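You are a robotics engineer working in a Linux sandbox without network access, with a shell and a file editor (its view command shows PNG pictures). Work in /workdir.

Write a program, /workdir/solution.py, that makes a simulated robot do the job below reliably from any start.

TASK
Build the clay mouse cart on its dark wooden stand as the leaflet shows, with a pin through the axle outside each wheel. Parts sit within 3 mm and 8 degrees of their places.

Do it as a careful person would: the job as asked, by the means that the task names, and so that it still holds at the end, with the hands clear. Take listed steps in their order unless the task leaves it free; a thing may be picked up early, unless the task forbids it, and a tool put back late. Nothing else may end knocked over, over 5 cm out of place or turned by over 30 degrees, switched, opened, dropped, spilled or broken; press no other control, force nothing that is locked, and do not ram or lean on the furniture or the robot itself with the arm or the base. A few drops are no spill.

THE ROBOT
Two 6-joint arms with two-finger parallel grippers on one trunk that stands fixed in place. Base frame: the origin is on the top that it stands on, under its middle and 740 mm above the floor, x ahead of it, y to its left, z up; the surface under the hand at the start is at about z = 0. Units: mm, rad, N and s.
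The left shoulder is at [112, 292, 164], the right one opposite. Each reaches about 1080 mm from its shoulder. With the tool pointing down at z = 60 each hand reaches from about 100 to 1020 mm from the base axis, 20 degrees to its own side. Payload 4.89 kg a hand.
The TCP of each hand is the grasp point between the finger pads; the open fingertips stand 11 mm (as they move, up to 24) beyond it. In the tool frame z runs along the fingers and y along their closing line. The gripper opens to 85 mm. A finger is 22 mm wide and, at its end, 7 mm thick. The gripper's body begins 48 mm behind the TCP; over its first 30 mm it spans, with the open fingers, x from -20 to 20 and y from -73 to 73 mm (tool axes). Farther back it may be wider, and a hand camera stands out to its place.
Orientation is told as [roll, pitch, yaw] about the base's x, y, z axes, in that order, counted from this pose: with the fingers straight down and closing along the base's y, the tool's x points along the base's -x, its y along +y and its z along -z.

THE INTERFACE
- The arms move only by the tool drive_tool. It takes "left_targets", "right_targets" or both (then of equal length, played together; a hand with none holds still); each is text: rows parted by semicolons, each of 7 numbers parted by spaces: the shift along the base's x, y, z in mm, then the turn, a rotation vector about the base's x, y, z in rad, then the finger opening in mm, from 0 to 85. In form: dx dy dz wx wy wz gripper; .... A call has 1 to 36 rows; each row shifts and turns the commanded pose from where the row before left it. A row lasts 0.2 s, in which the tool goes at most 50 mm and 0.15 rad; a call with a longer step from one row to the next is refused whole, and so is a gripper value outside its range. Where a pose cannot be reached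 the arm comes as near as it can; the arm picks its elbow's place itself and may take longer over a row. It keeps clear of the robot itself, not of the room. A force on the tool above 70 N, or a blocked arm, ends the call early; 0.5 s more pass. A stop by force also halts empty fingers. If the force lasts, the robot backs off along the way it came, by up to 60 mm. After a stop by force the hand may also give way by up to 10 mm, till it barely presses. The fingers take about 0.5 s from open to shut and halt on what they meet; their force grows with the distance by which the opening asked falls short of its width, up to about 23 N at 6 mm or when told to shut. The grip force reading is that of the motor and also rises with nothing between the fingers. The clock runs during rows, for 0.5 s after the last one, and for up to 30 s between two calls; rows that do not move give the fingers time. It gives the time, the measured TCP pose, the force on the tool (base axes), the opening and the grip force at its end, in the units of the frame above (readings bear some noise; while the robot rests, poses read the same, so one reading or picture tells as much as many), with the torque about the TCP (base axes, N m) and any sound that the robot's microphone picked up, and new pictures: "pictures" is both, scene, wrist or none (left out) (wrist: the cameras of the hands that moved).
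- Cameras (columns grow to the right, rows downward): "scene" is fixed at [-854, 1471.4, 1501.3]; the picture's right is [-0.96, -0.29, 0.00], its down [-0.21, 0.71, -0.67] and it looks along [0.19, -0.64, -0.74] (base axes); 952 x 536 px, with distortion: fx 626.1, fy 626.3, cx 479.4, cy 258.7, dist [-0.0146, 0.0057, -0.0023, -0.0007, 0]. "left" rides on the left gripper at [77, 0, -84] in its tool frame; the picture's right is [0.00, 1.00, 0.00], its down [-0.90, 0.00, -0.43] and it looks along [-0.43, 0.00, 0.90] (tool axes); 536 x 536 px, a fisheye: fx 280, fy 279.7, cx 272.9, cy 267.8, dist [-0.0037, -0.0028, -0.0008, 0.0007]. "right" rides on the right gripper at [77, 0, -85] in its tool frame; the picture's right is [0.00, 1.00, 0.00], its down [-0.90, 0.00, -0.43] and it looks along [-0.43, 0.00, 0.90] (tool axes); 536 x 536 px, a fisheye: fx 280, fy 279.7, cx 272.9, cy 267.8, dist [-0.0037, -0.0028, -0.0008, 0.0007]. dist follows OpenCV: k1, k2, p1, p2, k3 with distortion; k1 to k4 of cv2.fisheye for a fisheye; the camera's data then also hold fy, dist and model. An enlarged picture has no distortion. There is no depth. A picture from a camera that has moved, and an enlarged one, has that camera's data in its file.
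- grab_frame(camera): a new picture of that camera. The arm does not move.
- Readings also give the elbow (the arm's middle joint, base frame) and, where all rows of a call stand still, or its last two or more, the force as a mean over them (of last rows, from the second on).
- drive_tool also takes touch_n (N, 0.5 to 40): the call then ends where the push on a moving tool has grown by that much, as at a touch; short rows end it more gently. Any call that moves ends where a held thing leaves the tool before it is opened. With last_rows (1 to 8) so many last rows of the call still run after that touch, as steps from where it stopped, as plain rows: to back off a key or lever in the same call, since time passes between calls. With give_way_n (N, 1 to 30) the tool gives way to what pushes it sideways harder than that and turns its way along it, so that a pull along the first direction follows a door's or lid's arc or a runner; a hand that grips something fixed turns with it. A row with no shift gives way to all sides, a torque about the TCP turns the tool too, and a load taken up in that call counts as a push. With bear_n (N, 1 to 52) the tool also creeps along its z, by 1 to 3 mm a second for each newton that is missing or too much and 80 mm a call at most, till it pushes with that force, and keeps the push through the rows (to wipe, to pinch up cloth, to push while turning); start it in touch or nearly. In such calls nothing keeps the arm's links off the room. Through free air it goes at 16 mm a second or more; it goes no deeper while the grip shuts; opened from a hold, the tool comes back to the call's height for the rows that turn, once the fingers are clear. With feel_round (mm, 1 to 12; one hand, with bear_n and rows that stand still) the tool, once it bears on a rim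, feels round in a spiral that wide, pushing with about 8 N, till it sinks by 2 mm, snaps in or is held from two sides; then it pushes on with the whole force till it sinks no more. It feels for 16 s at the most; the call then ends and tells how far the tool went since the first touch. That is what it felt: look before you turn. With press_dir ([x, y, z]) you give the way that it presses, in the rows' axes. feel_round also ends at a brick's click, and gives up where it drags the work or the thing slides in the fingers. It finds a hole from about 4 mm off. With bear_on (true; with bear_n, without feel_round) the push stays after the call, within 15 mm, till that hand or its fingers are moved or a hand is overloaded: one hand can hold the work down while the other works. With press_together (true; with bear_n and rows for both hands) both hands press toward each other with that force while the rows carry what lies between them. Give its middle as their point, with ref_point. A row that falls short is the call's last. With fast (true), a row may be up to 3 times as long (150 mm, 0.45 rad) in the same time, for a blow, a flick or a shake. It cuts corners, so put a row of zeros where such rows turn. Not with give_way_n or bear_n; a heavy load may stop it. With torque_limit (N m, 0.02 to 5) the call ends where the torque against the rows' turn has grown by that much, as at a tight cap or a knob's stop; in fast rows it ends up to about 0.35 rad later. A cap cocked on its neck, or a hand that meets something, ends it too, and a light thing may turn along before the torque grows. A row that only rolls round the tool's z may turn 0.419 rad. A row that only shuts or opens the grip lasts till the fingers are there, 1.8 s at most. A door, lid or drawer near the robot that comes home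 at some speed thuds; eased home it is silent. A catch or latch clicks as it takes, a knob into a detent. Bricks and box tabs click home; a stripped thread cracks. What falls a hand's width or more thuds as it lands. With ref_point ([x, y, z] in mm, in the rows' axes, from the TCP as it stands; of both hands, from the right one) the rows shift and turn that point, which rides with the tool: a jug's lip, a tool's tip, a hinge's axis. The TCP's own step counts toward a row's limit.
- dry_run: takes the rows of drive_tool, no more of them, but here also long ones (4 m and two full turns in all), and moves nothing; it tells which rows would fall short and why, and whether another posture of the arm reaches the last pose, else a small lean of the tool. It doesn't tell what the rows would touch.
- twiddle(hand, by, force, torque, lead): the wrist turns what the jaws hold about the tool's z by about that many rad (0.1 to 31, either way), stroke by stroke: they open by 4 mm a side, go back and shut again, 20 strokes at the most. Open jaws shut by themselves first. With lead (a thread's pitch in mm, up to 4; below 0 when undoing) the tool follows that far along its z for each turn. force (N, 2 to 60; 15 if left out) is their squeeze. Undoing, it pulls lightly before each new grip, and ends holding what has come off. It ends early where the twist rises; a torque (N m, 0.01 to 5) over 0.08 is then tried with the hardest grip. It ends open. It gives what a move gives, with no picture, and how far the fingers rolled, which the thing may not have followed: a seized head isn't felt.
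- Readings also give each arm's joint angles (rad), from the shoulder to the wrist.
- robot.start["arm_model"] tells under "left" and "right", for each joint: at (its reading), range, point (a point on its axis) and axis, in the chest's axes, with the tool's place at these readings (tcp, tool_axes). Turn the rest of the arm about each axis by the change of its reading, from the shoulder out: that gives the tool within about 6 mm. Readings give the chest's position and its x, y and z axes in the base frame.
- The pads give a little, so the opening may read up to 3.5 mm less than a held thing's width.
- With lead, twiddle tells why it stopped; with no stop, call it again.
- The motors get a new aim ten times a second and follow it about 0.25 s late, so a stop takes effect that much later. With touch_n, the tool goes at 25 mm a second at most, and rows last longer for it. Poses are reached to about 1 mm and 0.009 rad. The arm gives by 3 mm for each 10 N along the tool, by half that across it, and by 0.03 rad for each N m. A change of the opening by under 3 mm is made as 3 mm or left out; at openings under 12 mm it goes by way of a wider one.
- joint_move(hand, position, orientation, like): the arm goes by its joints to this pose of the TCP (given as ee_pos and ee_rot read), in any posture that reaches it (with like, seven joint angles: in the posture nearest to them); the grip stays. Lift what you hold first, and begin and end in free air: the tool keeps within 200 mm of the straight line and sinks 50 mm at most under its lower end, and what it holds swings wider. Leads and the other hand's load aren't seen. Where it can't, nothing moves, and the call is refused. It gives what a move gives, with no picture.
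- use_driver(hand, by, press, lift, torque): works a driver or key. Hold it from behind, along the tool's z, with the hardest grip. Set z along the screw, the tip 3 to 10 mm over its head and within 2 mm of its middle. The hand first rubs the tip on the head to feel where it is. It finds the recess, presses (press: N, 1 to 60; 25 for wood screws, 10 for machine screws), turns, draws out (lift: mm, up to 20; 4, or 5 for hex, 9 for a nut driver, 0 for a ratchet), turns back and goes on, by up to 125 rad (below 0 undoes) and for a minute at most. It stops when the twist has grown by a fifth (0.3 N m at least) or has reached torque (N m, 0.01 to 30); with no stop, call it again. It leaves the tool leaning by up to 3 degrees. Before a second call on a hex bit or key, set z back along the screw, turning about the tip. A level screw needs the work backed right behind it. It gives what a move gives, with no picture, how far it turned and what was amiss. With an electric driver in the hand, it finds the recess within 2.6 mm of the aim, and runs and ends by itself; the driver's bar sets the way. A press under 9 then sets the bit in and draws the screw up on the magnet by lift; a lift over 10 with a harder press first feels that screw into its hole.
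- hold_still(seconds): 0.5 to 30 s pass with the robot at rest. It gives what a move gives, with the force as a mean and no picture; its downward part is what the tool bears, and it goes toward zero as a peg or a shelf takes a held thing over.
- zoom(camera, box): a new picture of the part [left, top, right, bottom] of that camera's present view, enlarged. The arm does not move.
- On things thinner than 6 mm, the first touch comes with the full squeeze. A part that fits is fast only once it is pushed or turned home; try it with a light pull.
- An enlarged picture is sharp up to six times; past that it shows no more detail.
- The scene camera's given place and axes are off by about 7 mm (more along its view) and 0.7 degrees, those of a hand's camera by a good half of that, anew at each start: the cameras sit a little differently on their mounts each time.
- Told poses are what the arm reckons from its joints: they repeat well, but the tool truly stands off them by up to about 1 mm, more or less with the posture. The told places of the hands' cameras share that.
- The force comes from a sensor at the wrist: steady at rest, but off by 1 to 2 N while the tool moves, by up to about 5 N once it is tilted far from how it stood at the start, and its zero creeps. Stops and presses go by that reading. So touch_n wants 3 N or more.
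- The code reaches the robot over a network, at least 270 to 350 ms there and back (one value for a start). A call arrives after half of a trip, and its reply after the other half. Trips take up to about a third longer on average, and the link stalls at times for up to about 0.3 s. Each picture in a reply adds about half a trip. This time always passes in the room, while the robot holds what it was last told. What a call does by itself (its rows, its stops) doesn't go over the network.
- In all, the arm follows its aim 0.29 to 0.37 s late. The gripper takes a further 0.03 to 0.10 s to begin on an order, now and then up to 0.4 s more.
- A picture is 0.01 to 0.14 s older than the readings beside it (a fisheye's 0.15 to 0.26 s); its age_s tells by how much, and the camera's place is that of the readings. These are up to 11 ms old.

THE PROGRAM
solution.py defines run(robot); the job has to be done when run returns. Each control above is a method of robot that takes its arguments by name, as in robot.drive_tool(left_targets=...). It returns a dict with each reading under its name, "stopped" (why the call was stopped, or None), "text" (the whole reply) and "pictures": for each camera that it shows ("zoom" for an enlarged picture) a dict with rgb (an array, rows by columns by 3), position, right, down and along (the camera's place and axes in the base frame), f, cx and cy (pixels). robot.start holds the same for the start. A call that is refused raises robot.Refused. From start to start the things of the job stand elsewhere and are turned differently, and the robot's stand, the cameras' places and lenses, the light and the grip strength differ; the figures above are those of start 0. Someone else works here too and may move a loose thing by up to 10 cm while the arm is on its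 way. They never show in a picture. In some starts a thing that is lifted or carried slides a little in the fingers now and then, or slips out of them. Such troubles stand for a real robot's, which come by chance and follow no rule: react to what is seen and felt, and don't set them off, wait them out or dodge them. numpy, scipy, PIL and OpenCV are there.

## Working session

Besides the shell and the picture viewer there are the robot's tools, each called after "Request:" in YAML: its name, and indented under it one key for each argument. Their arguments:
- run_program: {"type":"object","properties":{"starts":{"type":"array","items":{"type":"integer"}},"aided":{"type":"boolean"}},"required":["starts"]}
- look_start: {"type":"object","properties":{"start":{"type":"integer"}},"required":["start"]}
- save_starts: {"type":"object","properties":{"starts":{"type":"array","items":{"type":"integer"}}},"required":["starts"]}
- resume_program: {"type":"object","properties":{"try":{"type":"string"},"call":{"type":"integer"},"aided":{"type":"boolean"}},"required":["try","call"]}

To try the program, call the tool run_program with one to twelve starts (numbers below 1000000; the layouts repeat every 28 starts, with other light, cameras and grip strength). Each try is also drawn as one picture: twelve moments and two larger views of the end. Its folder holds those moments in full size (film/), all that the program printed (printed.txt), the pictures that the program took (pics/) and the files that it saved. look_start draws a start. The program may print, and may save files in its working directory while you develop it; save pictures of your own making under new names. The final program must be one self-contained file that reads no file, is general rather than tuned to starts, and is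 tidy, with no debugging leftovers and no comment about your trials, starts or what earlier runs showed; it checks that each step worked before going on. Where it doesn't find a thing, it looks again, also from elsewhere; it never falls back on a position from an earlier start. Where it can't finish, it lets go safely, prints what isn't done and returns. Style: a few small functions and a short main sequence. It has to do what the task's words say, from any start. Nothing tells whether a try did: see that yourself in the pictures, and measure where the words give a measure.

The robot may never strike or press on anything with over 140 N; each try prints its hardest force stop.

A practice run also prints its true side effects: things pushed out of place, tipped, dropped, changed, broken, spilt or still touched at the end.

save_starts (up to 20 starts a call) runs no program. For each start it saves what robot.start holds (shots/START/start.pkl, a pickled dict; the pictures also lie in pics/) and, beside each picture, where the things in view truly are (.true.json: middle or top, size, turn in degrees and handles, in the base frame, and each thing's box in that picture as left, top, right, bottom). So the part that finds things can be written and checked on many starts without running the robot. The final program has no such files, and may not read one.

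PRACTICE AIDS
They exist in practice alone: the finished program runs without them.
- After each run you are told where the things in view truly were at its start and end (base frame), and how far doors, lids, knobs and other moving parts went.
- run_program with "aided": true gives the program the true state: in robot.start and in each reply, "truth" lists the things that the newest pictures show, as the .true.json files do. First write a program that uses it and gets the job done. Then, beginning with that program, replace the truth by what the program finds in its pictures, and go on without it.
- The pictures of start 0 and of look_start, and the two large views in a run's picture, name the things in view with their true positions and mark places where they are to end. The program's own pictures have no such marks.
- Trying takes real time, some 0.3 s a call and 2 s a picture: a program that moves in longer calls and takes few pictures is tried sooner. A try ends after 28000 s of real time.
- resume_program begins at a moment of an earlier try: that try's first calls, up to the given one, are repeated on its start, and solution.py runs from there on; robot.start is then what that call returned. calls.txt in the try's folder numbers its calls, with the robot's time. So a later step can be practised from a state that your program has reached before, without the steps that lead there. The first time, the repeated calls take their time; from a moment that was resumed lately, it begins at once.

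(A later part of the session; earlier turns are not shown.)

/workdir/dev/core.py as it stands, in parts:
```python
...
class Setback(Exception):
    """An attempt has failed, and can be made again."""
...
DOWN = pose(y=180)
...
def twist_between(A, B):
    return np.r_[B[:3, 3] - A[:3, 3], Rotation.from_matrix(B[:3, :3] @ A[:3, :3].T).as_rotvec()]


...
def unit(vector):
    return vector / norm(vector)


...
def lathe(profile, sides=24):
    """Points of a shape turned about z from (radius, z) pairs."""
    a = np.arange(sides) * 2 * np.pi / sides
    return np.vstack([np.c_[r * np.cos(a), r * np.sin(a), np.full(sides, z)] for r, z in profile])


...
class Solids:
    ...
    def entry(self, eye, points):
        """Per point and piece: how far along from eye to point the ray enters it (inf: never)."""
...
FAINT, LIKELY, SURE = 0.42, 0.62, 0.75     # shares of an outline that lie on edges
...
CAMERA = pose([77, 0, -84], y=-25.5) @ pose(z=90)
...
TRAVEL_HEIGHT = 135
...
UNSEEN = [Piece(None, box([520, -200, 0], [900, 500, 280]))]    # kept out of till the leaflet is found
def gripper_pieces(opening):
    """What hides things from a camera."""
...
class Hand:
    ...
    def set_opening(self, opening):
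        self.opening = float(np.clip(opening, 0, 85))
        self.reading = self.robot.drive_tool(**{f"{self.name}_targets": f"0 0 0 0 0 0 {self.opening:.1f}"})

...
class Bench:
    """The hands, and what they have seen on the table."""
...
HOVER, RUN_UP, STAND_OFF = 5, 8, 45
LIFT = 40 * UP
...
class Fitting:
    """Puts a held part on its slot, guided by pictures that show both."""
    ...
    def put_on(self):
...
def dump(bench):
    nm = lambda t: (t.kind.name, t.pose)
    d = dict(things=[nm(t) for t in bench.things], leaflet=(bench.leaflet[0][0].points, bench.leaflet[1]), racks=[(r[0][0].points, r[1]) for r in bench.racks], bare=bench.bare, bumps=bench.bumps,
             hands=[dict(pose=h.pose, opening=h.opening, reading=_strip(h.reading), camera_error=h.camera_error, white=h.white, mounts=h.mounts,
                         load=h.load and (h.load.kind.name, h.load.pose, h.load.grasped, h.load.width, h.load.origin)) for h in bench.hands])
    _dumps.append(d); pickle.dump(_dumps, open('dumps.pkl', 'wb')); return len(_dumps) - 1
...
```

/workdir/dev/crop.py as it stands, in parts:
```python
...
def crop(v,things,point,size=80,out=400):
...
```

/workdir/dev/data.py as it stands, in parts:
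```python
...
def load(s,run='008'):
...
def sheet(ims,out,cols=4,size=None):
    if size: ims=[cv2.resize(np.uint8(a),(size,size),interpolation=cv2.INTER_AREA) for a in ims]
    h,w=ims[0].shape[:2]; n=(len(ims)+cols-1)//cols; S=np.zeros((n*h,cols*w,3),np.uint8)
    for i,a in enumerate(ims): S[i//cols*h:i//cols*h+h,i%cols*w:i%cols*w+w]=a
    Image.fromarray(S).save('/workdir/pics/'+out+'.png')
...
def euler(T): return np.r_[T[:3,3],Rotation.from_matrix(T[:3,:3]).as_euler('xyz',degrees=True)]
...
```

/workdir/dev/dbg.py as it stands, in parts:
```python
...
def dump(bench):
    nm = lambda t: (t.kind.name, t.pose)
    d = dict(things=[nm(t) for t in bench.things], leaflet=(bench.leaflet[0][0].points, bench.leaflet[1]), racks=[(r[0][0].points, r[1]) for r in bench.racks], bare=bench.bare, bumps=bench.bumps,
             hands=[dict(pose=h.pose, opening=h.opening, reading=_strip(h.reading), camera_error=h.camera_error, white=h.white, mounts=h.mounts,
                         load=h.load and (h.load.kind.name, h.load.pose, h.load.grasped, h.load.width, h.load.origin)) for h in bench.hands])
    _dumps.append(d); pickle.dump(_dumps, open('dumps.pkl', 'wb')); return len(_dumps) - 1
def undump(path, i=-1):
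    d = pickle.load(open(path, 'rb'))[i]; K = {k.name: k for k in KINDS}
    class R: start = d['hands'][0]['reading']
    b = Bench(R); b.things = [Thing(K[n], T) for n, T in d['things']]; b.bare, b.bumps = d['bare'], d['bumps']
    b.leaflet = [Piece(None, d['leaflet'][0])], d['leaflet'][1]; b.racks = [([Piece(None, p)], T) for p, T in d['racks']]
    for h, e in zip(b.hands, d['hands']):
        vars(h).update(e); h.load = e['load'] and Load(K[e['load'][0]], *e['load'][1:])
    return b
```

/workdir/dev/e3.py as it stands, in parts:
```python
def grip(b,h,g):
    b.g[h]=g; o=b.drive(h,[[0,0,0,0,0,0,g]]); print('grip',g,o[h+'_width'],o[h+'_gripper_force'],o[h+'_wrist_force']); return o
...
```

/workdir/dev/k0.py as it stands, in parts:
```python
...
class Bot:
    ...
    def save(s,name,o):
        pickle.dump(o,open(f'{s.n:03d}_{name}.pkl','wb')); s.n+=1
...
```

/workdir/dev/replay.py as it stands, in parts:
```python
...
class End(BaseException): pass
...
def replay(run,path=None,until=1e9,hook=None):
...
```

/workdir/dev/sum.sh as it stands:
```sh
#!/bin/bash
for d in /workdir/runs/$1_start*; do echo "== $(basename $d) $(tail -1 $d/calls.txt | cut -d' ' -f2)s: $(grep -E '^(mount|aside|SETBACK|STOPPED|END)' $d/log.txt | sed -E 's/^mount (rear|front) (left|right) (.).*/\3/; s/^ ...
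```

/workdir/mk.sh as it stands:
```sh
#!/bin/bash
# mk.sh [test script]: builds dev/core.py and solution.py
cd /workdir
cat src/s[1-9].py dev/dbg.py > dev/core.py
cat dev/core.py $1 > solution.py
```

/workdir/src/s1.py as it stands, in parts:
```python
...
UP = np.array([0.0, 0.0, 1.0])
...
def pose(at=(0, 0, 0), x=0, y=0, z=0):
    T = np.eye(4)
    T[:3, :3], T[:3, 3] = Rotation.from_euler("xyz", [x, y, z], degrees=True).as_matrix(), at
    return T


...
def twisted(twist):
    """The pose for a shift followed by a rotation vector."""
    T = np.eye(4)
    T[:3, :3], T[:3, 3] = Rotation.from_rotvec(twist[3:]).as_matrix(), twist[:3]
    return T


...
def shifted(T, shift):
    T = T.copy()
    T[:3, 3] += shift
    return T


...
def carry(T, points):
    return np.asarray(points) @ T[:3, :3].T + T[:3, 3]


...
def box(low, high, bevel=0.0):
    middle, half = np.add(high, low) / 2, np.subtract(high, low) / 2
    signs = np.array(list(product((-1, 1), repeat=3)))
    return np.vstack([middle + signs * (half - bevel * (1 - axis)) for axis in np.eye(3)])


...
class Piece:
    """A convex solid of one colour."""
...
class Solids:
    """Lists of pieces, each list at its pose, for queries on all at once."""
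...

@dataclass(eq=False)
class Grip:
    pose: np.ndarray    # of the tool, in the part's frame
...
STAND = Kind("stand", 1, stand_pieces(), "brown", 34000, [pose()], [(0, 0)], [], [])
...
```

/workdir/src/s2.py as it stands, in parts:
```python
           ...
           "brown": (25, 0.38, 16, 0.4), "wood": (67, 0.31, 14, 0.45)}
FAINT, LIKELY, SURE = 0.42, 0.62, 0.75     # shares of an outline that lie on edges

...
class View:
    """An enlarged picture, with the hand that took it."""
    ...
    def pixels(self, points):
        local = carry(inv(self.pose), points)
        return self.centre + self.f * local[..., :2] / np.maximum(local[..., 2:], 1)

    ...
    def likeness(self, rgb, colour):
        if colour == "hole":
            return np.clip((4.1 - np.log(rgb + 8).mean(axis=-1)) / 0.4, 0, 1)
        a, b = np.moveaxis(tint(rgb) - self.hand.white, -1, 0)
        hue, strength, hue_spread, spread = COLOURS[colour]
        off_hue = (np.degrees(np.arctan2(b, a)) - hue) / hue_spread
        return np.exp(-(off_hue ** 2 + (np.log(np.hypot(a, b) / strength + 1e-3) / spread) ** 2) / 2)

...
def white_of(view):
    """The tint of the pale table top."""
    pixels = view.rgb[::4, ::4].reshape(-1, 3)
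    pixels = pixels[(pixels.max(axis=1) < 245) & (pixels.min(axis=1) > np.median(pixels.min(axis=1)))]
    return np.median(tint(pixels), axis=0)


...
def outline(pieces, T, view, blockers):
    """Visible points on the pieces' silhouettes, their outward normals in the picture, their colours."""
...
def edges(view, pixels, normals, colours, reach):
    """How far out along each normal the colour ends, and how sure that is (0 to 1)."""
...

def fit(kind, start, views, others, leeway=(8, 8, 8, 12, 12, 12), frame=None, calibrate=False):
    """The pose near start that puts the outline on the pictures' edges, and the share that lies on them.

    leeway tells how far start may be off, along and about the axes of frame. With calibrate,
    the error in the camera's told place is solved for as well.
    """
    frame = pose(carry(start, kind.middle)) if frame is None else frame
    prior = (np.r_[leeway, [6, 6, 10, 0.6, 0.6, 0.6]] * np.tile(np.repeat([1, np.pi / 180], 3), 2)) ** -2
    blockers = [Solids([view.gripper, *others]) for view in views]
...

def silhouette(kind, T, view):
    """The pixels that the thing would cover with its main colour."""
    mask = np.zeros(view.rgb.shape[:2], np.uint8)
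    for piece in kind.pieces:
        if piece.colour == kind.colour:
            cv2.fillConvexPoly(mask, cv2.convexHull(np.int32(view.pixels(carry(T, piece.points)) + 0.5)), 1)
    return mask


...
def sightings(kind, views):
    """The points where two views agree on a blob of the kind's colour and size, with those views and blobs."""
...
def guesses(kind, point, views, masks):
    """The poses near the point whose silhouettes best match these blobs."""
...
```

```bash
cd /workdir && grep -E 'calibrate' runs/010_*/log.txt | cut -c10-130; for s in 6 8; do grep -A5 '^pick' runs/010_start$s/log.txt | grep -E '^pick|load' | cut -c1-70 | paste - - - | cut -c1-190 | head -9; done
```

```text
start10/log.txt:calibrate right 4 [ 357.9  164.1    0.5   -0.    -0.  -176. ] [-0.8 -2.  -6.7 -0.2  0.  -0.2] 0.9
start10/log.txt:calibrate left 4 [ 359.   164.4    1.1    0.    -0.  -176.1] [-1.  -0.3 -1.6 -0.1  0.2  0.4] 0.97
start12/log.txt:calibrate right 4 [374.  104.    2.9  -0.   -0.  177.8] [ 1.3  3.4  2.7 -0.4 -0.3 -0.6] 0.95
start12/log.txt:calibrate left 4 [373.4 103.    0.7   0.    0.  178.1] [ 2.9 -4.  -6.2 -0.5 -0.2 -0.2] 0.96
start14/log.txt:calibrate right 4 [ 360.2  151.7    0.7   -0.    -0.  -174.1] [ 1.9  2.8  6.3  0.1 -0.5  0.1] 0.94
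start14/log.txt:calibrate left 4 [ 360.3  152.5    1.6   -0.     0.  -174. ] [-2.5 -3.3 -3.6  0.2 -0.   0.4] 0.95
start3/log.txt:calibrate right 4 [ 366.4  108.5    2.9   -0.     0.  -173.9] [-3.6  3.6 -3.2 -0.1 -0.1  0.7] 0.94
start3/log.txt:calibrate left 4 [ 368.5  109.     2.6   -0.     0.  -173.4] [ 2.5  1.9  3.9 -0.2 -0.3 -0.2] 0.99
start6/log.txt:calibrate right 4 [ 343.3  154.2    1.5   -0.     0.  -179.7] [-2.  -1.4 -8.8  0.3 -0.1 -0.2] 0.93
start6/log.txt:calibrate left 4 [ 343.2  156.     1.4   -0.1    0.  -179.4] [ 4.5 -4.5  7.6  0.5 -0.4 -0.3] 0.95
start8/log.txt:calibrate right 4 [331.6 181.9   1.   -0.    0.  179.5] [ 3.8  0.5 -2.7 -0.1  0.1  0.6] 0.95
start8/log.txt:calibrate left 4 [331.1 183.    1.2  -0.    0.  179.8] [-0.5 -1.7  1.   0.1 -0.3 -0. ] 0.93
pick body left [303.6 506.9  44.4   0.1  15.2  13.5] 56 76 138.6	  load [0.1 1.5 0.2 0.1 0.3 0.3] 0.84 56.1	  load [0.1 1.6 0.3 0.1 0.3 0.3] 0.84 56.1
pick wheel left [360.    4.4  80.9  -0.3  -0.6  -5.7] 14 34 202.0	  load [-0.1  0.3 -0.1 -0.7  0.   0.9] 0.44 14.1	  load [-0.1  2.  -0.2  1.7  0.4 -0.2] 1.0 14.1
pick wheel left [256.6  14.5  81.2  -0.2   0.5  -5.3] 14 34 270.4	  load [-0.2  0.5 -0.  -0.6  0.   1.3] 0.53 14.1	  load [ 0.1  1.9  0.   1.2 -0.8 -0.3] 1.0 14.1
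pick wheel left [336.9 310.7  80.    0.   16.7   1.1] 14 34 340.4	  load [ 0.1  0.4 -0.  -0.8  0.1  1. ] 0.44 14.1	  load [-0.3  2.  -0.   1.7  0.9  0. ] 1.0 14.1
pick wheel left [233.2 309.4  79.3  -0.8  19.    0.3] 14 34 409.2	  load [ 0.   0.1 -0.  -0.7  0.1  0.4] 0.42 14.1	  load [-0.1  1.9  0.   1.8  0.3  0. ] 1.0 14.1
pick wheel left [501.2 541.   69.4  -0.1   0.7 -44.9] 14 34 475.4	  load [-0.   0.1 -0.  -0.7  0.1  0.3] 0.46 14.1	  load [-0.4  1.9  0.2  1.7  0.8  0.1] 1.0 14.1
pick wheel left [544.4 608.9  70.    0.2  -4.6 135.1] 14 34 547.0	  load [ 0.   0.5  0.  -0.6  0.1  1.5] 0.54 14.1	  load [-0.2  1.6  0.2  1.2  0.2  0.9] 0.97 14.1
pick wheel left [542.8 610.2  70.3  -0.   -0.  -45.8] 14 34 614.3	  load [ 0.   0.4 -0.  -0.5  0.1  0.9] 0.5 14.1	  load [ 0.   2.   0.2  1.7 -0.2 -0.3] 1.0 14.1
pick wheel left [407.5 646.3  69.4  -0.3  -2.2 -44.5] 14 34 682.6	  load [ 0.1  0.4  0.  -0.6  0.1  1. ] 0.49 14.1	  load [-0.5  1.9  0.4  1.6  1.  -0.2] 1.0 14.1
pick body left [250.5 481.3  44.   -0.1  15.    1.3] 56 76 121.6	  load [ 0.1  1.4 -0.  -0.1 -0.1  0. ] 0.83 56.1	  load [ 0.1  1.4 -0.1 -0.1 -0.1 -0. ] 0.83 56.1
pick wheel left [358.9   6.2  80.9  -0.2  -0.9  -0.5] 14 34 182.8	  load [-0.   0.5 -0.  -0.4  0.1  1.1] 0.57 14.1	  load [-0.5  1.9  0.1  1.4  0.9 -0.4] 1.0 14.1
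pick wheel left [254.1   6.4  81.4  -0.3  -0.5  -0.2] 14 34 254.5	  load [-0.1  0.3 -0.  -0.5  0.1  0.9] 0.48 14.1	  load [-0.8  1.9  0.2  1.5  1.4 -0.4] 1.0 14.1
pick wheel left [344.  321.3  80.9   0.    8.8   0.1] 14 34 316.4	  load [ 0.1  0.5 -0.  -0.3  0.2  1.1] 0.59 14.1	  load [-0.2  1.9  0.1  1.5  0.7 -0.4] 0.99 14.1
pick wheel left [243.7 320.6  80.   -0.4  15.5  -0.1] 14 34 386.2	  load [ 0.2  0.4 -0.1 -0.3  0.2  1. ] 0.5 14.5	  load [-0.1  1.9 -0.2  2.5  0.9 -0.2] 0.97 14.5
pick wheel left [556.2 453.9  69.5   0.5  -1.9 -46.4] 14 34 454.5	  load [0.3 1.  0.1 0.4 0.3 1.5] 0.83 14.1	  load [ 0.4  1.8  0.5  0.6 -0.5 -0.3] 1.0 14.1
pick wheel left [507.8 583.1  68.8   0.2   7.7 -46.1] 14 34 524.7	  load [ 0.   0.3  0.  -0.4  0.1  0.9] 0.5 14.1	  load [-0.3  0.5 -0.  -0.2  0.9  1.2] 0.59 14.1
pick wheel left [599.2 617.9  69.5  -0.8   3.7  89.6] 14 34 600.0	  load [ 0.   0.6  0.  -0.3  0.1  1.2] 0.63 14.1	  load [-0.2  0.4  0.1 -0.7  0.5  1. ] 0.52 14.1
pick pin left [ 447.6   11.8   81.6    1.4   -0.4 -142.2] 12.6 32.6 67	  load [ 0.3  0.3  0.  -0.8 -0.1  0. ] 0.7 12.8	  load [ 0.1  0.4  0.1 -0.7  0.1 -0. ] 0.72 12.8
```

```bash
cd /workdir/dev && cat > o5.py <<'E'
from replay import *
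import pickle
def hook(m):
    g=m.Bench.get_bearings
    def gb(s): g(s); raise End()
    m.Bench.get_bearings=gb
for r in sys.argv[1:]:
    m,b=replay(r,hook=hook)
    pickle.dump([(v.hand.name,np.uint8(v.rgb+.5),v.f,v.centre,v.told,v.tool) for v in m.views],open(f'/tmp/cal_{r}.pkl','wb'))
    ims=[Image.fromarray(np.uint8(v.rgb)).resize((300,300)) for v in m.views[-8:]]
S=Image.new('RGB',(1200,600))
for i,a in enumerate(ims): S.paste(a,(i%4*300,i//4*300))
S.save('/workdir/dev/o.png'); print(m.views[-1].rgb.shape,m.views[-1].f)
E
export OMP_NUM_THREADS=1 OPENBLAS_NUM_THREADS=1; python o5.py 010_start6
```

```text
(536, 536, 3) 393.6
```

View /workdir/dev/o.png

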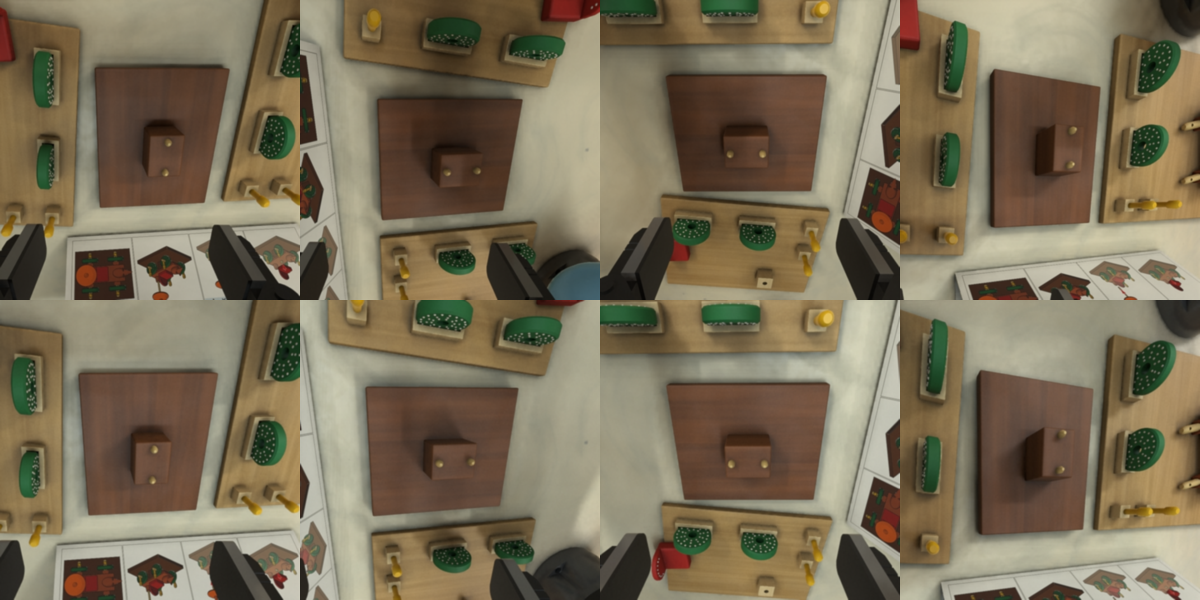

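```bash
cd /workdir && python - <<'E'
s=open('src/s2.py').read()
a=s.index('def fit('); b=s.index('def silhouette')
s=s[:a]+'''def edge_equations(pieces, T, view, blockers, frame, reach):
    """For each outline point: its miss in pixels, how that changes with a twist of the pieces
    (about frame) and of the camera, its weight, and whether it lies on an edge."""
    points, normals, colours = outline(pieces, T, view, blockers)
    if len(points) == 0:
        return np.zeros(0), np.zeros((0, 12)), np.zeros(0), np.zeros(0)
    scale = view.scale(points.mean(axis=0))
    span = int(np.clip(reach * scale, 3, 60))
    miss, sure = edges(view, view.pixels(points), normals, colours, span)
    seen, local = carry(inv(view.pose), points), carry(inv(frame), points)
    push = np.c_[normals, -(normals * seen[:, :2]).sum(axis=1) / seen[:, 2]] * view.f / seen[:, 2:]
    pull = push @ view.pose[:3, :3].T @ frame[:3, :3]
    weight = sure / (1 + (3 * miss / span) ** 2) ** 2 / (2 + (0.45 * scale) ** 2)
    return miss, np.c_[pull, np.cross(local, pull), -push, -np.cross(seen, push)], weight, sure * (abs(miss) < 1 + 0.3 * scale)


def fit(kind, start, views, others, leeway=(8, 8, 8, 12, 12, 12), frame=None, calibrate=False):
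    """The pose near start that puts the outline on the pictures' edges, and the share that lies on them.

    leeway tells how far start may be off, along and about the axes of frame. With calibrate, the
    error in the camera's told place is solved for as well, and the open fingertips are fitted too.
    """
    frame = pose(carry(start, kind.middle)) if frame is None else frame
    prior = (np.r_[leeway, [6, 6, 10, 0.6, 0.6, 0.6]] * np.tile(np.repeat([1, np.pi / 180], 3), 2)) ** -2
    blockers = [Solids([view.gripper, *others]) for view in views]
    solved, T, reach = np.zeros(12), start, min(3 + max(leeway[:3]) * kind.size / 200, 16)
    for _ in range(30):
        H, gradient, hits = np.diag(prior), -prior * solved, []
        for view, blocker in zip(views, blockers):
            miss, J, weight, hit = edge_equations(kind.pieces, T, view, blocker, frame, reach)
            terms = [(miss, J * np.repeat([1, calibrate], 6), weight)]
            if calibrate:
                links = Solids([(view.gripper[0][2:], view.tool)])
                miss, J, weight, _ = edge_equations(FINGERTIPS, view.tool, view, links, frame, reach)
                terms.append((miss, J * np.repeat([0, 1], 6), weight))
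            for miss, J, weight in terms:
                H, gradient = H + J.T * weight @ J, gradient + J.T @ (weight * miss)
            hits += list(hit)
        if not hits:
            return start, 0
        step = np.linalg.solve(H, gradient)
        solved += step
        T = frame @ twisted(step[:6]) @ inv(frame) @ T
        views[0].hand.camera_error = views[0].hand.camera_error @ twisted(step[6:])
        if norm(step[:3]) + norm(step[3:6]) * kind.size / 2 + norm(step[6:9]) < 0.08 * reach:
            if reach < 0.8:
                break
            reach *= 0.6
    return T, np.mean(hits)


'''+s[b:]
s=s.replace('''        if colour == "hole":
            return np.clip((4.1 - np.log(rgb + 8).mean(axis=-1)) / 0.4, 0, 1)''','''        if colour in DARKS:
            return np.clip((DARKS[colour] - np.log(rgb + 8).mean(axis=-1)) / 0.4, 0, 1)''')
s=s.replace('FAINT, LIKELY','DARKS = {"hole": 4.1, "finger": 4.9}     # the log of the brightness that they stay under\nFAINT, LIKELY')
open('src/s2.py','w').write(s)
s=open('src/s1.py').read()
s=s.replace('''@dataclass(eq=False)
class Grip:''','''FINGERTIPS = [Piece("finger", box([-11, 42.5, -27], [11, 49.5, 11]) * [1, side, 1]) for side in (-1, 1)]


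@dataclass(eq=False)
class Grip:''')
open('src/s1.py','w').write(s)
E
./mk.sh; cd dev; export OMP_NUM_THREADS=1 OPENBLAS_NUM_THREADS=1; (python o5.py 010_start3 010_start8 & python o5.py 010_start10 010_start12 010_start14; wait) >/dev/null
cat > o6.py <<'E'
from data import *
from crop import crop
import ast
ims=[]
for r in (6,8,3,10,12,14):
  D=pickle.load(open(f'/tmp/cal_010_start{r}.pkl','rb'))
  for name in ('right','left'):
    h=H(); vs=[]
    for n,rgb,f,c,told,tool in [d for d in D if d[0]==name][-4:]:
        v=View(dict(f=f,cx=c[0],cy=c[1],rgb=rgb,position=told[:3,3],right=told[:3,0],down=told[:3,1],along=told[:3,2]),h); v.rgb=np.float32(rgb); v.raw={'rgb':rgb}
        v.tool=tool; v.gripper=gripper_pieces(85),tool; vs.append(v)
    h.white=white_of(vs[0]); l=[l for l in open(f'/workdir/runs/010_start{r}/log.txt') if l.startswith('calibrate '+name)][0]
    e=np.array(l.split('[')[2].split(']')[0].split(),float); old=pose(e[:3],*e[3:])
    start=[T for s in sightings(STAND,vs) for T in guesses(STAND,*s)[:1]][0]; start = start if start[0, 0] < 0 else start @ pose(z=180)
    T,sh=fit(STAND,shifted(start,(1-start[2,3])*UP),vs,[],leeway=(10,10,1,.05,.05,10),calibrate=True)
    P=carry(inv(CAMERA),[0,0,15]); d=CAMERA[:3,:3]@(carry(h.camera_error,P)-carry(old,P))
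    print(r,name,euler(T)[[0,1,2,5]],euler(h.camera_error),round(sh,2),'shift at tcp',d)
    if r in (6,8) and name=='left':
        v=vs[2]; v.gripper=(v.gripper[0][2:],v.tool); K=type('K',(),dict(pieces=FINGERTIPS))
        ims+=[crop(v,[(K,v.tool,[])],carry(v.tool,[0,45*s,0]),50,300) for s in (-1,1)]
sheet(ims,'a',4)
E
python o6.py
```

```text
6 right [ 343.34  154.24    1.85 -179.68] [-3.03 -1.76 -9.    0.26  0.06 -0.11] 0.93 shift at tcp [ 0.34 -0.74 -0.08]
6 left [ 343.17  155.91    1.36 -179.34] [ 2.12 -4.96  8.02  0.46 -0.06 -0.24] 0.95 shift at tcp [ 0.16 -1.67  0.52]
8 right [331.65 182.     1.38 179.48] [ 4.15 -0.42 -3.32 -0.24  0.04  0.6 ] 0.96 shift at tcp [ 0.86  0.21 -0.35]
8 left [331.07 182.96   1.31 179.81] [-2.34 -2.14  1.18  0.02  0.02  0.04] 0.93 shift at tcp [ 0.17 -1.17  0.24]
3 right [ 366.43  108.5     1.76 -173.72] [-4.19  4.53 -1.84  0.15 -0.02  0.56] 0.94 shift at tcp [-1.   -0.35  1.17]
3 left [ 368.51  108.92    2.39 -173.35] [ 1.82  1.16  4.13 -0.25 -0.17 -0.19] 0.99 shift at tcp [ 0.48 -0.41  0.45]
10 right [ 357.92  164.16    1.61 -176.02] [-0.05 -1.16 -7.88 -0.15 -0.04 -0.22] 0.9 shift at tcp [-0.17  0.67 -1.36]
10 left [ 359.01  164.41    1.35 -176.16] [-1.09 -0.79 -1.93 -0.16  0.2   0.42] 0.97 shift at tcp [ 0.48 -0.11 -0.16]
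12 right [374.07 104.03   2.52 177.94] [ 0.54  3.58  3.26 -0.38 -0.18 -0.68] 0.95 shift at tcp [-0.37 -0.47  0.45]
12 left [373.44 103.02   1.35 178.15] [ 2.24 -3.1  -6.66 -0.41 -0.05 -0.16] 0.96 shift at tcp [-0.46 -0.37 -0.68]
14 right [ 360.23  151.73    0.82 -174.08] [ 1.91  2.36  6.19 -0.01 -0.53  0.13] 0.94 shift at tcp [ 0.24 -0.07 -0.07]
14 left [ 360.31  152.51    1.49 -173.96] [-3.32 -4.04 -3.49  0.12  0.07  0.41] 0.95 shift at tcp [ 0.47 -0.67  0.3 ]
```

View /workdir/pics/a.png

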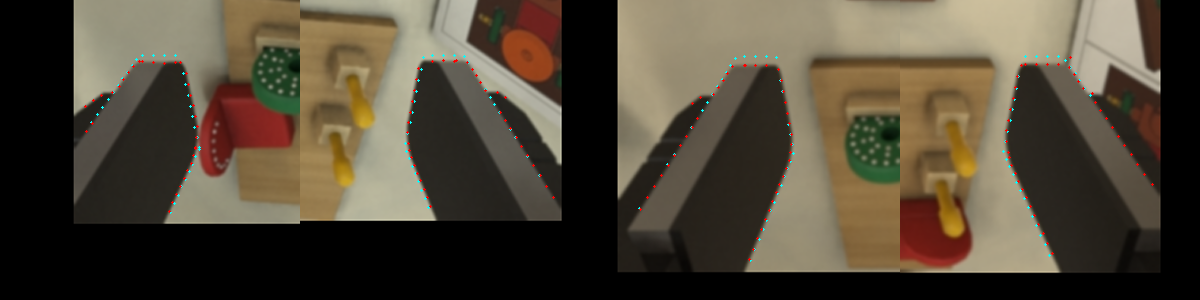

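```bash
cd /workdir && sed -i 's/box(\[-11, 42.5, -27\], \[11, 49.5, 11\])/box([-11, 42.5, -27], [11, 49.5, 10])/' src/s1.py && ./mk.sh && cd dev && python o6.py | awk '{print $1,$2,$(NF-3),$(NF-2),$(NF-1),$NF}' | tr '\n' ';'; grep -E '^plan|^pick|aside' ../runs/010_start3/log.txt | tail -8 | cut -c1-120; for s in 8 12; do grep -A60 'plan parasol' ../runs/010_start$s/log.txt | grep -v -E 'seen|track (wheel|pin|stand|throne)' | cut -c1-110 | head -42; done | head -48
```

```text
6 right [ 0.19 -0.61 0.37];6 left tcp [-0.06 -1.45 0.37];8 right [ 0.88 0.3 -0.62];8 left [ 0.01 -0.95 0.08];3 right [-1.01 -0.33 0.4 ];3 left 0.43 -0.34 -0.2 ];10 right tcp [-0.18 0.69 -1.19];10 left [ 0.77 -0.24 0.34];12 right tcp [-0.37 -0.38 -0.07];12 left tcp [-0.34 -0.43 0.18];14 right [ 0.49 -0.22 0.15];14 left 0.4 -0.65 -0.3 ];plan throne [ 618.6 -258.1   23.6  -91.2   -0.3   45.5] 5 28 7.5
pick throne left [ 566.8 -236.7   34.1    0.5  -46.2  -44.9] 8 28 942.7
plan throne [ 618.8 -258.2   23.2  -91.    -0.3   45.6] 5 28 7.3
pick throne left [ 567.  -237.    33.8    0.5  -46.   -44.7] 8 28 960.8
plan throne [ 618.6 -258.2   23.4  -91.1   -0.4   45.6] 5 28 7.3
pick throne left [ 566.8 -236.9   33.9    0.5  -46.1  -44.8] 8 28 978.7
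plan throne [ 618.7 -258.2   23.6  -91.1   -0.3   45.5] 5 28 7.3
pick throne left [ 567.  -236.9   34.1    0.5  -46.1  -44.8] 8 28 996.8
plan parasol [ 475.3 -166.2   89.1  164.7   42.7   26.4] 21 26 inf
  aside parasol 21 True
pick parasol right [ 443.7 -195.3   67.   -12.3  -23.8   41.9] 8 28 1035.0
  track parasol [ 476.2 -165.5   88.8  164.5   42.9   26.3] by [ 0.9   0.71 -0.34] 0.96
  track parasol [ 476.6 -165.2   88.5  164.5   43.1   26.2] by [ 0.39  0.31 -0.25] 0.92
  width 8.0 [-0.6 -1.   0.1]
  load [-0.   0.   0.1 -0.1  0.2  0.1] 0.92 8.0
  load [-0.2 -0.   0.5 -0.2  0.1  0.1] 0.91 8.0
aside True [ 489.4 -169.4    2.6   -0.    68.   -45. ] [ 515.1 -195.1   34.8    0.    43.6  135.1] 1069.9
  load [-0.   0.1  0.1 -0.1 -0.2 -0. ] 0.9 8.0
  load [-0.1  0.   0.4 -0.1 -0.2 -0. ] 0.9 8.0
  track parasol [ 487.6 -166.7    1.7  -16.6   69.1  -54. ] by [-1.81  3.55 -1.76] 0.89
  track parasol [ 487.4 -166.7    1.1  -22.4   68.   -60. ] by [-0.14  0.09 -0.56] 0.86
plan parasol [ 487.4 -166.7    1.1  -22.4   68.   -60. ] 16 26 6.7
pick parasol right [ 528.2 -193.5   35.4   -8.2   -0.5  -39.1] 8 28 1121.1
  track parasol [ 488.1 -167.3    1.2  -22.4   68.2  -60.1] by [ 0.63 -0.65  0.01] 0.93
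  track parasol [ 488.  -167.2    1.   -22.2   68.   -59.9] by [-0.02  0.11 -0.19] 0.92
  width 7.6 [-0.1  0.   0.7]
  load [-0.4  0.   0.1 -0.   0.5  0.1] 0.98 7.6
  load [-0.6  0.   0.1 -0.1  1.4  0.2] 0.98 7.6
mount parasol [394.3 166.4 128.8  -0.3 -70.1 103.8] 20 5.1 1145.5
  load [-0.6  0.   0.  -0.  -0.4  0. ] 1.0 7.6
  load [-0.7 -0.   3.   0.1 -5.  -0.1] 1.0 7.6
  track body [330.5 183.   60.5   0.2  -0.3 177.9] by [ 0.03 -0.64  0.27] 0.69
  miss [73.81  0.23] [-4.6 -2.5 -0.4] None
  load [-0.5  0.   0.  -0.  -0.4 -0. ] 1.0 7.6
  load [-0.7 -0.   2.4  0.  -3.4 -0.1] 1.0 7.6
  track body [330.6 183.4  60.7   0.2   0.6 178.2] by [ 0.09 -0.26  0.49] 0.86
  miss [23.9   0.89] [-4.3 -2.5 -0.1] None
  load [-0.5  0.   0.  -0.  -0.4  0. ] 1.0 7.6
  load [-0.6 -0.   2.1  0.1 -3.9 -0.1] 1.0 7.6
  track body [330.7 183.7  60.7   0.2   0.6 178.2] by [0.18 0.02 0.55] 0.91
  miss [24.76  0.77] [-5.  -2.6 -0.6] None
  load [-0.5  0.   0.  -0.  -0.4  0. ] 1.0 7.6
  load [-0.6 -0.   2.2  0.  -3.7 -0.1] 1.0 7.6
  track body [330.8 183.5  60.7   0.2   0.5 178.2] by [ 0.27 -0.18  0.46] 0.87
  miss [24.79  0.52] [-5.2 -2.3 -0.6] None
  load [-0.4  0.   0.  -0.  -0.4 -0. ] 1.0 7.6
  load [-0.6 -0.   2.3  0.1 -3.6 -0.1] 1.0 7.6
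  track body [330.8 183.9  60.8   0.2   0.6 178.1] by [0.28 0.26 0.58] 0.88
  miss [25.41  0.66] [-5.3 -2.7 -0.3] None
  load [-0.5  0.   0.  -0.  -0.4  0. ] 1.0 7.6
plan parasol [ 629.5 -409.3   89.5  156.6   40.2  -39.8] 9 27 inf
  aside parasol 9 True
pick parasol right [ 582.9 -397.4   63.6  -25.2  -44.5   -6. ] 8 28 934.7
  track parasol [ 628.8 -408.7   89.5  156.9   39.3  -39.5] by [-0.63  0.62  0.05] 0.86
  track parasol [ 629.2 -408.7   89.6  156.8   39.3  -39.6] by [ 0.38 -0.03  0.05] 0.85
  width 7.5 [-0.3  1.1  2.3]
```

```bash
cd /workdir; for s in 8 12; do grep -A200 'mount parasol' runs/010_start$s/log.txt | grep -E 'miss|track (parasol|body)' | tail -8| cut -c1-100; done; for s in 3 10 14; do echo $s; grep -E '^mount|miss' runs/010_start$s/log.txt | sed -E 's/^mount ([a-z ]*).*/\n\1/; s/  miss \[([^]]*)\] \[[^]]*\]( None)?/(\1)/' | tr -d '\n' | tr -s ' ' | sed -E 's/(rear|front|throne)/\n\1/g' | cut -c1-170; echo; done
```

```text
  track body [330.5 183.6  60.6   0.2   0.5 178.2] by [ 0.02 -0.08  0.44] 0.89
  miss [24.04  0.72] [-4.7 -2.4 -0.5] None
  track body [330.4 183.5  60.4   0.2   0.2 178.1] by [-0.05 -0.15  0.18] 0.77
  miss [17.42  0.44] [-5.  -2.6 -0.5] None
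  track body [330.8 182.9  60.7   0.3   0.4 177.7] by [ 0.32 -0.79  0.54] 0.85
  miss [0.83 0.67] [-4.9 -2.1  0.3] STOP
  track body [331.1 182.2  60.6   0.1  -0.3 178.2] by [ 0.27 -0.65 -0.19] 0.85
  track parasol [390.1 179.7  73.2   0.5   3.3 107.7] by [-0.12 -1.34 -1.14] 0.89
  track body [372.5 104.1  60.5  -0.1   0.3 179.2] by [-0.68  0.82  0.06] 0.76
  miss [25.58  0.8 ] [ 2.4 -0.2  2. ] None
  track body [372.6 104.   60.4  -0.    0.3 179.2] by [-0.56  0.7  -0.  ] 0.71
  miss [16.1   1.26] [ 2.  -0.6  2.6] None
  track body [372.5 103.9  60.4  -0.    0.3 179.1] by [-0.69  0.66 -0.  ] 0.67
  miss [0.4  1.43] [ 2.2 -0.1  4.8] None
  track body [373.4 104.6  61.7   0.1   0.  178.7] by [0.92 0.69 1.34] 0.82
  track parasol [433.4 104.3  74.8   2.6  -1.7 -14. ] by [-0.16  0.48  1.36] 0.89
3
body (59.08 0.73)(15.07 0.17)(5.92 0.5 )(0.2 0.41) STOP
rear left wheel (47.17 40.18)(40.58 0.66)(39.44 0.81)(40.26 0.82)(39.53 0.72)(39.98 0.68)(30.68 0.68)(-2.43 0.77)
front left wheel (47.36 40.01)(39.77 0.49)(39.9 0.47)(40.11 0.26)(30.77 0.2 )(-0.65 0.61)
rear right wheel (47.85 40.08)(39.52 0.66)(39.47 0.28)(30.69 0.05)(-0.91 0.39)
front right wheel (47.23 35.68)(39.69 0.46)(39.53 0.38)(30.88 0.41)(-1.55 0.2 )
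rear left pin (71.04 0.26)(23.03 1.16)(23.08 0.65)(23.48 0.68)(22.45 0.54)(23.06 0.68)(13.78 0.2 )(0.04 0.41)
front left pin (71.03 0.22)(23.69 0.38)(13.63 0.35)(0.37 0.44)
rear right pin (70.15 0.27)(23.35 0.48)(22.41 0.5 )(23.46 0.37)(13.53 0.16)(-0.01 0.17)
front right pin (71.49 0.65)(22.34 0.73)(22.73 0.55)(22.68 0.69)(23.6 0.3)(13.43 0.56)(0.6 0.5)
throne 

10
body (63.23 0.18)(14.67 0.36)(6.44 0.42)(0.37 0.49)
rear left wheel (47.76 39.69)(39.74 0.79)(39.68 0.45)(39.55 0.14)(30.86 0.47)(-0.97 0.62)
front left wheel (47.36 39.85)(40.7 0.46)(38.57 0.21)(31.3 0.71)(-0.42 0.72)
rear right wheel (47.07 39.97)(40.88 0.92)(38.69 0.43)(39.34 0.44)(39.59 0.23)(30.92 0.18)(-1.13 0.29)
front right wheel (47.15 39.31)(39.81 0.15)(30.35 0.38)(1.17 0.44)
rear left pin (70.87 1.01)(23.18 1.48)(22.61 0.44)(23.28 0.5 )(22.07 0.43)(23.02 0.88)(13.92 0.67)(1.73 0.26)(-0.13 0.34)
front left pin (70.87 0.72)(23.56 0.29)(13.34 0.69)(0.08 0.71)
rear right pin (71.17 0.57)(22.45 1.14)(22.86 0.45)(22.67 0.57)(22.81 0.27)(14.44 0.28)( 3.42 19.14)(23.58 2.17)(22.93 0.82)(24.07 9.85)(22.98 0.23)(13.76 0.18)(0.18 0.23
front right pin (71.17 0.33)(22.71 0.88)(22.18 0.13)(14.32 0.41)(1.08 0.29)
throne (61.5 0.9)(17.41 0.29)(8.61 0.29)(0.69 0.76)

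14
body (63.71 0.46)(14.71 0.18)(5.74 0.4 )(0.14 0.22)
rear left wheel (47.4 40.5)(40.19 0.26)(30.46 0.67)(0.14 0.6 )
front left wheel (48.1 40.28)(39.14 0.69)(39.81 0.27)(30.37 0.13)(1.21 0.55)(-0.66 0.6 )
rear right wheel (47.36 40.1 )(39.6 1.56)(39.5 0.23)(29.87 0.37)(0.09 0.27)
front right wheel (47.89 40.22)(39.59 0.57)(39.8 0.42)(39.06 0.57)(39.53 0.45)(38.96 0.4 )(30.87 0.3 )(-0.57 0.33)
rear left pin (70.73 1.23)(22.76 0.53)(22.64 0.55)(23.16 0.57)(22.97 0.32)(13.39 0.38)(0.72 0.7 )
front left pin (70.94 1.42)(23.21 0.95)(22.76 0.39)(13.87 0.26)(-1.93 18.04)(25.86 10.07)(23.04 0.65)(22.6 0.74)(23.18 0.49)(22.64 0.86)(14.65 1.13)(-1.12 11.57)(23.04 2.
rear right pin (70.58 0.89)(22.99 0.62)(23.38 0.56)(22.81 0.36)(13.4 0.26)(0.52 0.09)
front right pin (70.7 1.23)(23.29 0.78)(22.34 0.11)(15.83 1.18)(1.73 0.76)(0.28 0.28)
throne (64.56 0.28)(16.45 0.7 )(17.28 0.57)(17.3 0.39)(7.98 0.5 )(-0.03 0.81)
```

```bash
cd /workdir; grep -A70 'mount front left pin' runs/010_start14/log.txt | grep -E 'load|miss' | sed -n 10,42p | cut -c1-70 | paste - - - ; python - <<'E'
from PIL import Image
import glob,os
r='runs/010_start14'
t=float([l for l in open(r+'/log.txt') if l.startswith('mount front left pin')][0].split()[-1])
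z=[l.split() for l in open(r+'/calls.txt') if 'zoom' in l]; fs=sorted(glob.glob(r+'/pics/*_zoom.png'))
ix=[i for i,c in enumerate(z) if float(c[1])>t+1][2:6]
S=Image.new('RGB',(1280,320))
for k,i in enumerate(ix): S.paste(Image.open(fs[i]).resize((320,320)),(k*320,0))
S.save('dev/o.png')
E
```

```text
  load [ 0.5 -0.   0.   0.1  0.1 -0. ] 0.67 12.8	  load [-0.3 -0.   1.   0.1  0.7  0. ] 0.7 12.8	  miss [13.87  0.26] [-0.1  0.4  0.8] None
  load [ 0.   0.   0.   0.2 -0.1 -0. ] 0.66 12.4	  load [ -3.3   0.7   4.2  -0.7 -16.1  -0.1] 0.79 12.4	  miss [-1.93 18.04] [-0.5  0.5  1.8] None
  load [ 0.9  0.1  0.  -0.4  0.2 -0.1] 0.58 12.4	  load [ 0.8 -0.1 -1.5  0.5  9.9  0.2] 0.81 12.4	  miss [25.86 10.07] [-0.6 -1.7  1.6] None
  load [-0.  -0.1 -0.   0.1 -0.2  0. ] 0.84 12.4	  load [ 0.7 -0.1 -0.9  0.1 -0.7  0. ] 0.85 12.4	  miss [23.04  0.65] [-0.3  0.5  0.9] None
  load [-0.1 -0.1 -0.   0.1 -0.1  0. ] 0.86 12.4	  load [ 0.4 -0.1 -0.5  0.  -0.7  0. ] 0.9 12.4	  miss [22.6   0.74] [0.  0.2 1.2] None
  load [-0.1 -0.1 -0.   0.  -0.2  0. ] 0.88 12.4	  load [-0.8  0.1  0.9  0.1 -0.2 -0. ] 0.83 12.4	  miss [23.18  0.49] [-0.5  0.   0.8] None
  load [-0.1 -0.1 -0.   0.  -0.1  0. ] 0.82 12.4	  load [-0.  -0.1 -0.2 -0.  -0.   0. ] 0.82 12.4	  miss [22.64  0.86] [-0.3 -0.5  0.6] None
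  load [-0.1 -0.   0.  -0.1 -0.  -0. ] 0.85 12.4	  load [-0.4 -0.   0.3 -0.1  0.2 -0. ] 0.85 12.4	  miss [14.65  1.13] [-0.4  0.4  0.4] None
  load [-0.   0.1  0.  -0.4 -0.1 -0.1] 0.74 12.4	  load [ -0.6   0.    2.1  -1.3 -11.9  -0.2] 0.83 12.4	  miss [-1.12 11.57] [-0.3 -0.1  1.3] None
  load [ 0.4  0.   0.  -0.1  0.1 -0. ] 0.59 12.4	  load [ 1.4  0.1 -2.4  1.5  7.5  0.5] 0.65 12.4	  miss [23.04  2.6 ] [-0.9 -0.9  1. ] None
  load [ 0.4  0.   0.  -0.2 -0.6 -0.1] 0.59 12.4	  load [ 0.3 -0.4 -1.3  1.   8.   0.3] 0.83 12.4	  miss [24.99  8.81] [-0.8 -0.3  1.4] None
```

View /workdir/dev/o.png

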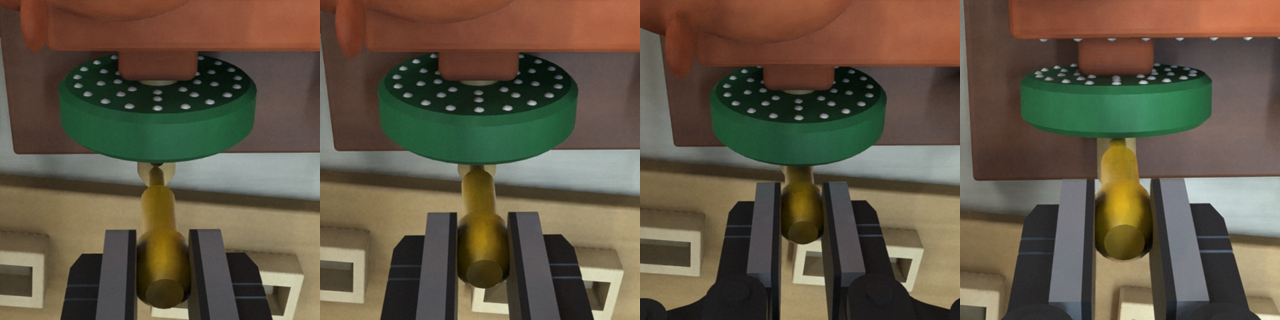

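```bash
cd /workdir && cat > dev/ed.py <<'E'
def sub(f,*pairs):
    f='/workdir/src/'+f+'.py'; s=open(f).read()
    for a,b in pairs:
        assert s.count(a)==1,(f,a,s.count(a))
        s=s.replace(a,b)
    open(f,'w').write(s)
E
cd dev && python - <<'E'
from ed import sub
sub('s1',("[(0, 0), (0, 90)], [(0, 25), (0, 65)],","[(0, 0)], [(0, 25), (0, 65), (0, 90)],"),
 ("pose([-60, 0, 12.3]), 20 * UP","pose([-60, 0, 13]), 19.3 * UP"))
sub('s2',("    for _ in range(30):\n        H,","    shown = 0\n    for _ in range(30):\n        H,"),
 ("        step = np.linalg.solve(H, gradient)\n","        shown = shown or len(hits)\n        step = np.linalg.solve(H, gradient)\n"),
 ("return T, np.mean(hits)","return T, sum(hits) / max(len(hits), shown)"))
sub('s4',("product((TRAVEL_HEIGHT, 2 * TRAVEL_HEIGHT), ([], [hand.home]))","product((TRAVEL_HEIGHT, 2 * TRAVEL_HEIGHT), ([], *WAYPOINTS, [hand.home]))"),
 ("TABLE = np","WAYPOINTS = [[pose([x, y, 330]) @ DOWN] for x, y in ((420, 140), (420, -80), (340, 60))]\nTABLE = np"),
 ("self.leaflet, self.racks, self.things, self.bumps = (UNSEEN, pose()), [], [], []\n","self.leaflet, self.racks, self.things = (UNSEEN, pose()), [], []\n        self.tried = []     # tool poses that have had their chance\n"))
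sub('s5',("bumps = sum(norm(twist_between(T, bump) * [1, 1, 1, 40, 40, 40]) < 15 for bump in bench.bumps)",
          "repeats = sum(norm(twist_between(T, U) * [1, 1, 1, 40, 40, 40]) < 15 for U in bench.tried if norm(T - U) < 15)"),
 ("+ 3 * bumps","+ 3 * repeats"),
 ("    mouth = place[:3, 3] + hover - (HOVER - 1) * unit(way)\n","    mouth = place[:3, 3] + hover - (HOVER - 1) * unit(way) + lathe([(2, 0), (6, 0)], 8)\n"),
 ("hidden = way is not LIFT and sight.entry((shifted(tool, hover) @ CAMERA)[:3, 3], [mouth]).min() < 1",
  "hidden = way is not LIFT and (sight.entry((shifted(tool, hover) @ CAMERA)[:3, 3], mouth).min(axis=1) < 1).mean()"),
 ("2 * hidden","3 * hidden"))
sub('s6',("        bench.bumps.append(take.pose @ grip.pose)\n        raise Setback(f\"the fingers met","        raise Setback(f\"the fingers met"),
 ("        bench.bumps.append(take.pose @ grip.pose)\n",""),
 ("    hand.set_opening(take.opening)\n    bench.travel","    bench.tried.append(take.pose @ grip.pose)\n    hand.set_opening(take.opening)\n    bench.travel"),
 ("        Fitting(bench, hand, slot, put.pose).put_on()","        bench.tried.append(put.pose @ put.grip.pose)\n        Fitting(bench, hand, slot, put.pose).put_on()"),
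 ("leeway=(1.5, 1.5, 0.6, 1.5, 1.5, 2)) < LIKELY","leeway=(1.5, 1.5, 0.6, 1.5, 1.5, 2)) < FAINT"),
 ("self.miss(offset)[1] < 0.4","self.miss(offset)[1] < 0.5"),
 ("(self.depth - 4, 0, 0)","(self.depth - 4, 0.4, 0)"),
 ("if left < 1.2 or aside","if left < 1.4 or aside"),
 ("slid_share > firm_share + 0.08 or","slid_share > max(firm_share + 0.1, LIKELY) or"))
sub('s4',("        if share > LIKELY:\n            thing.pose = T","        if share > FAINT:\n            thing.pose = T"))
E
sed -i 's/bumps=bench.bumps/bumps=bench.tried/; s/b.bare, b.bumps = /b.bare, b.tried = /' dbg.py; cd ..; ./mk.sh
```

```text
(no output)
```

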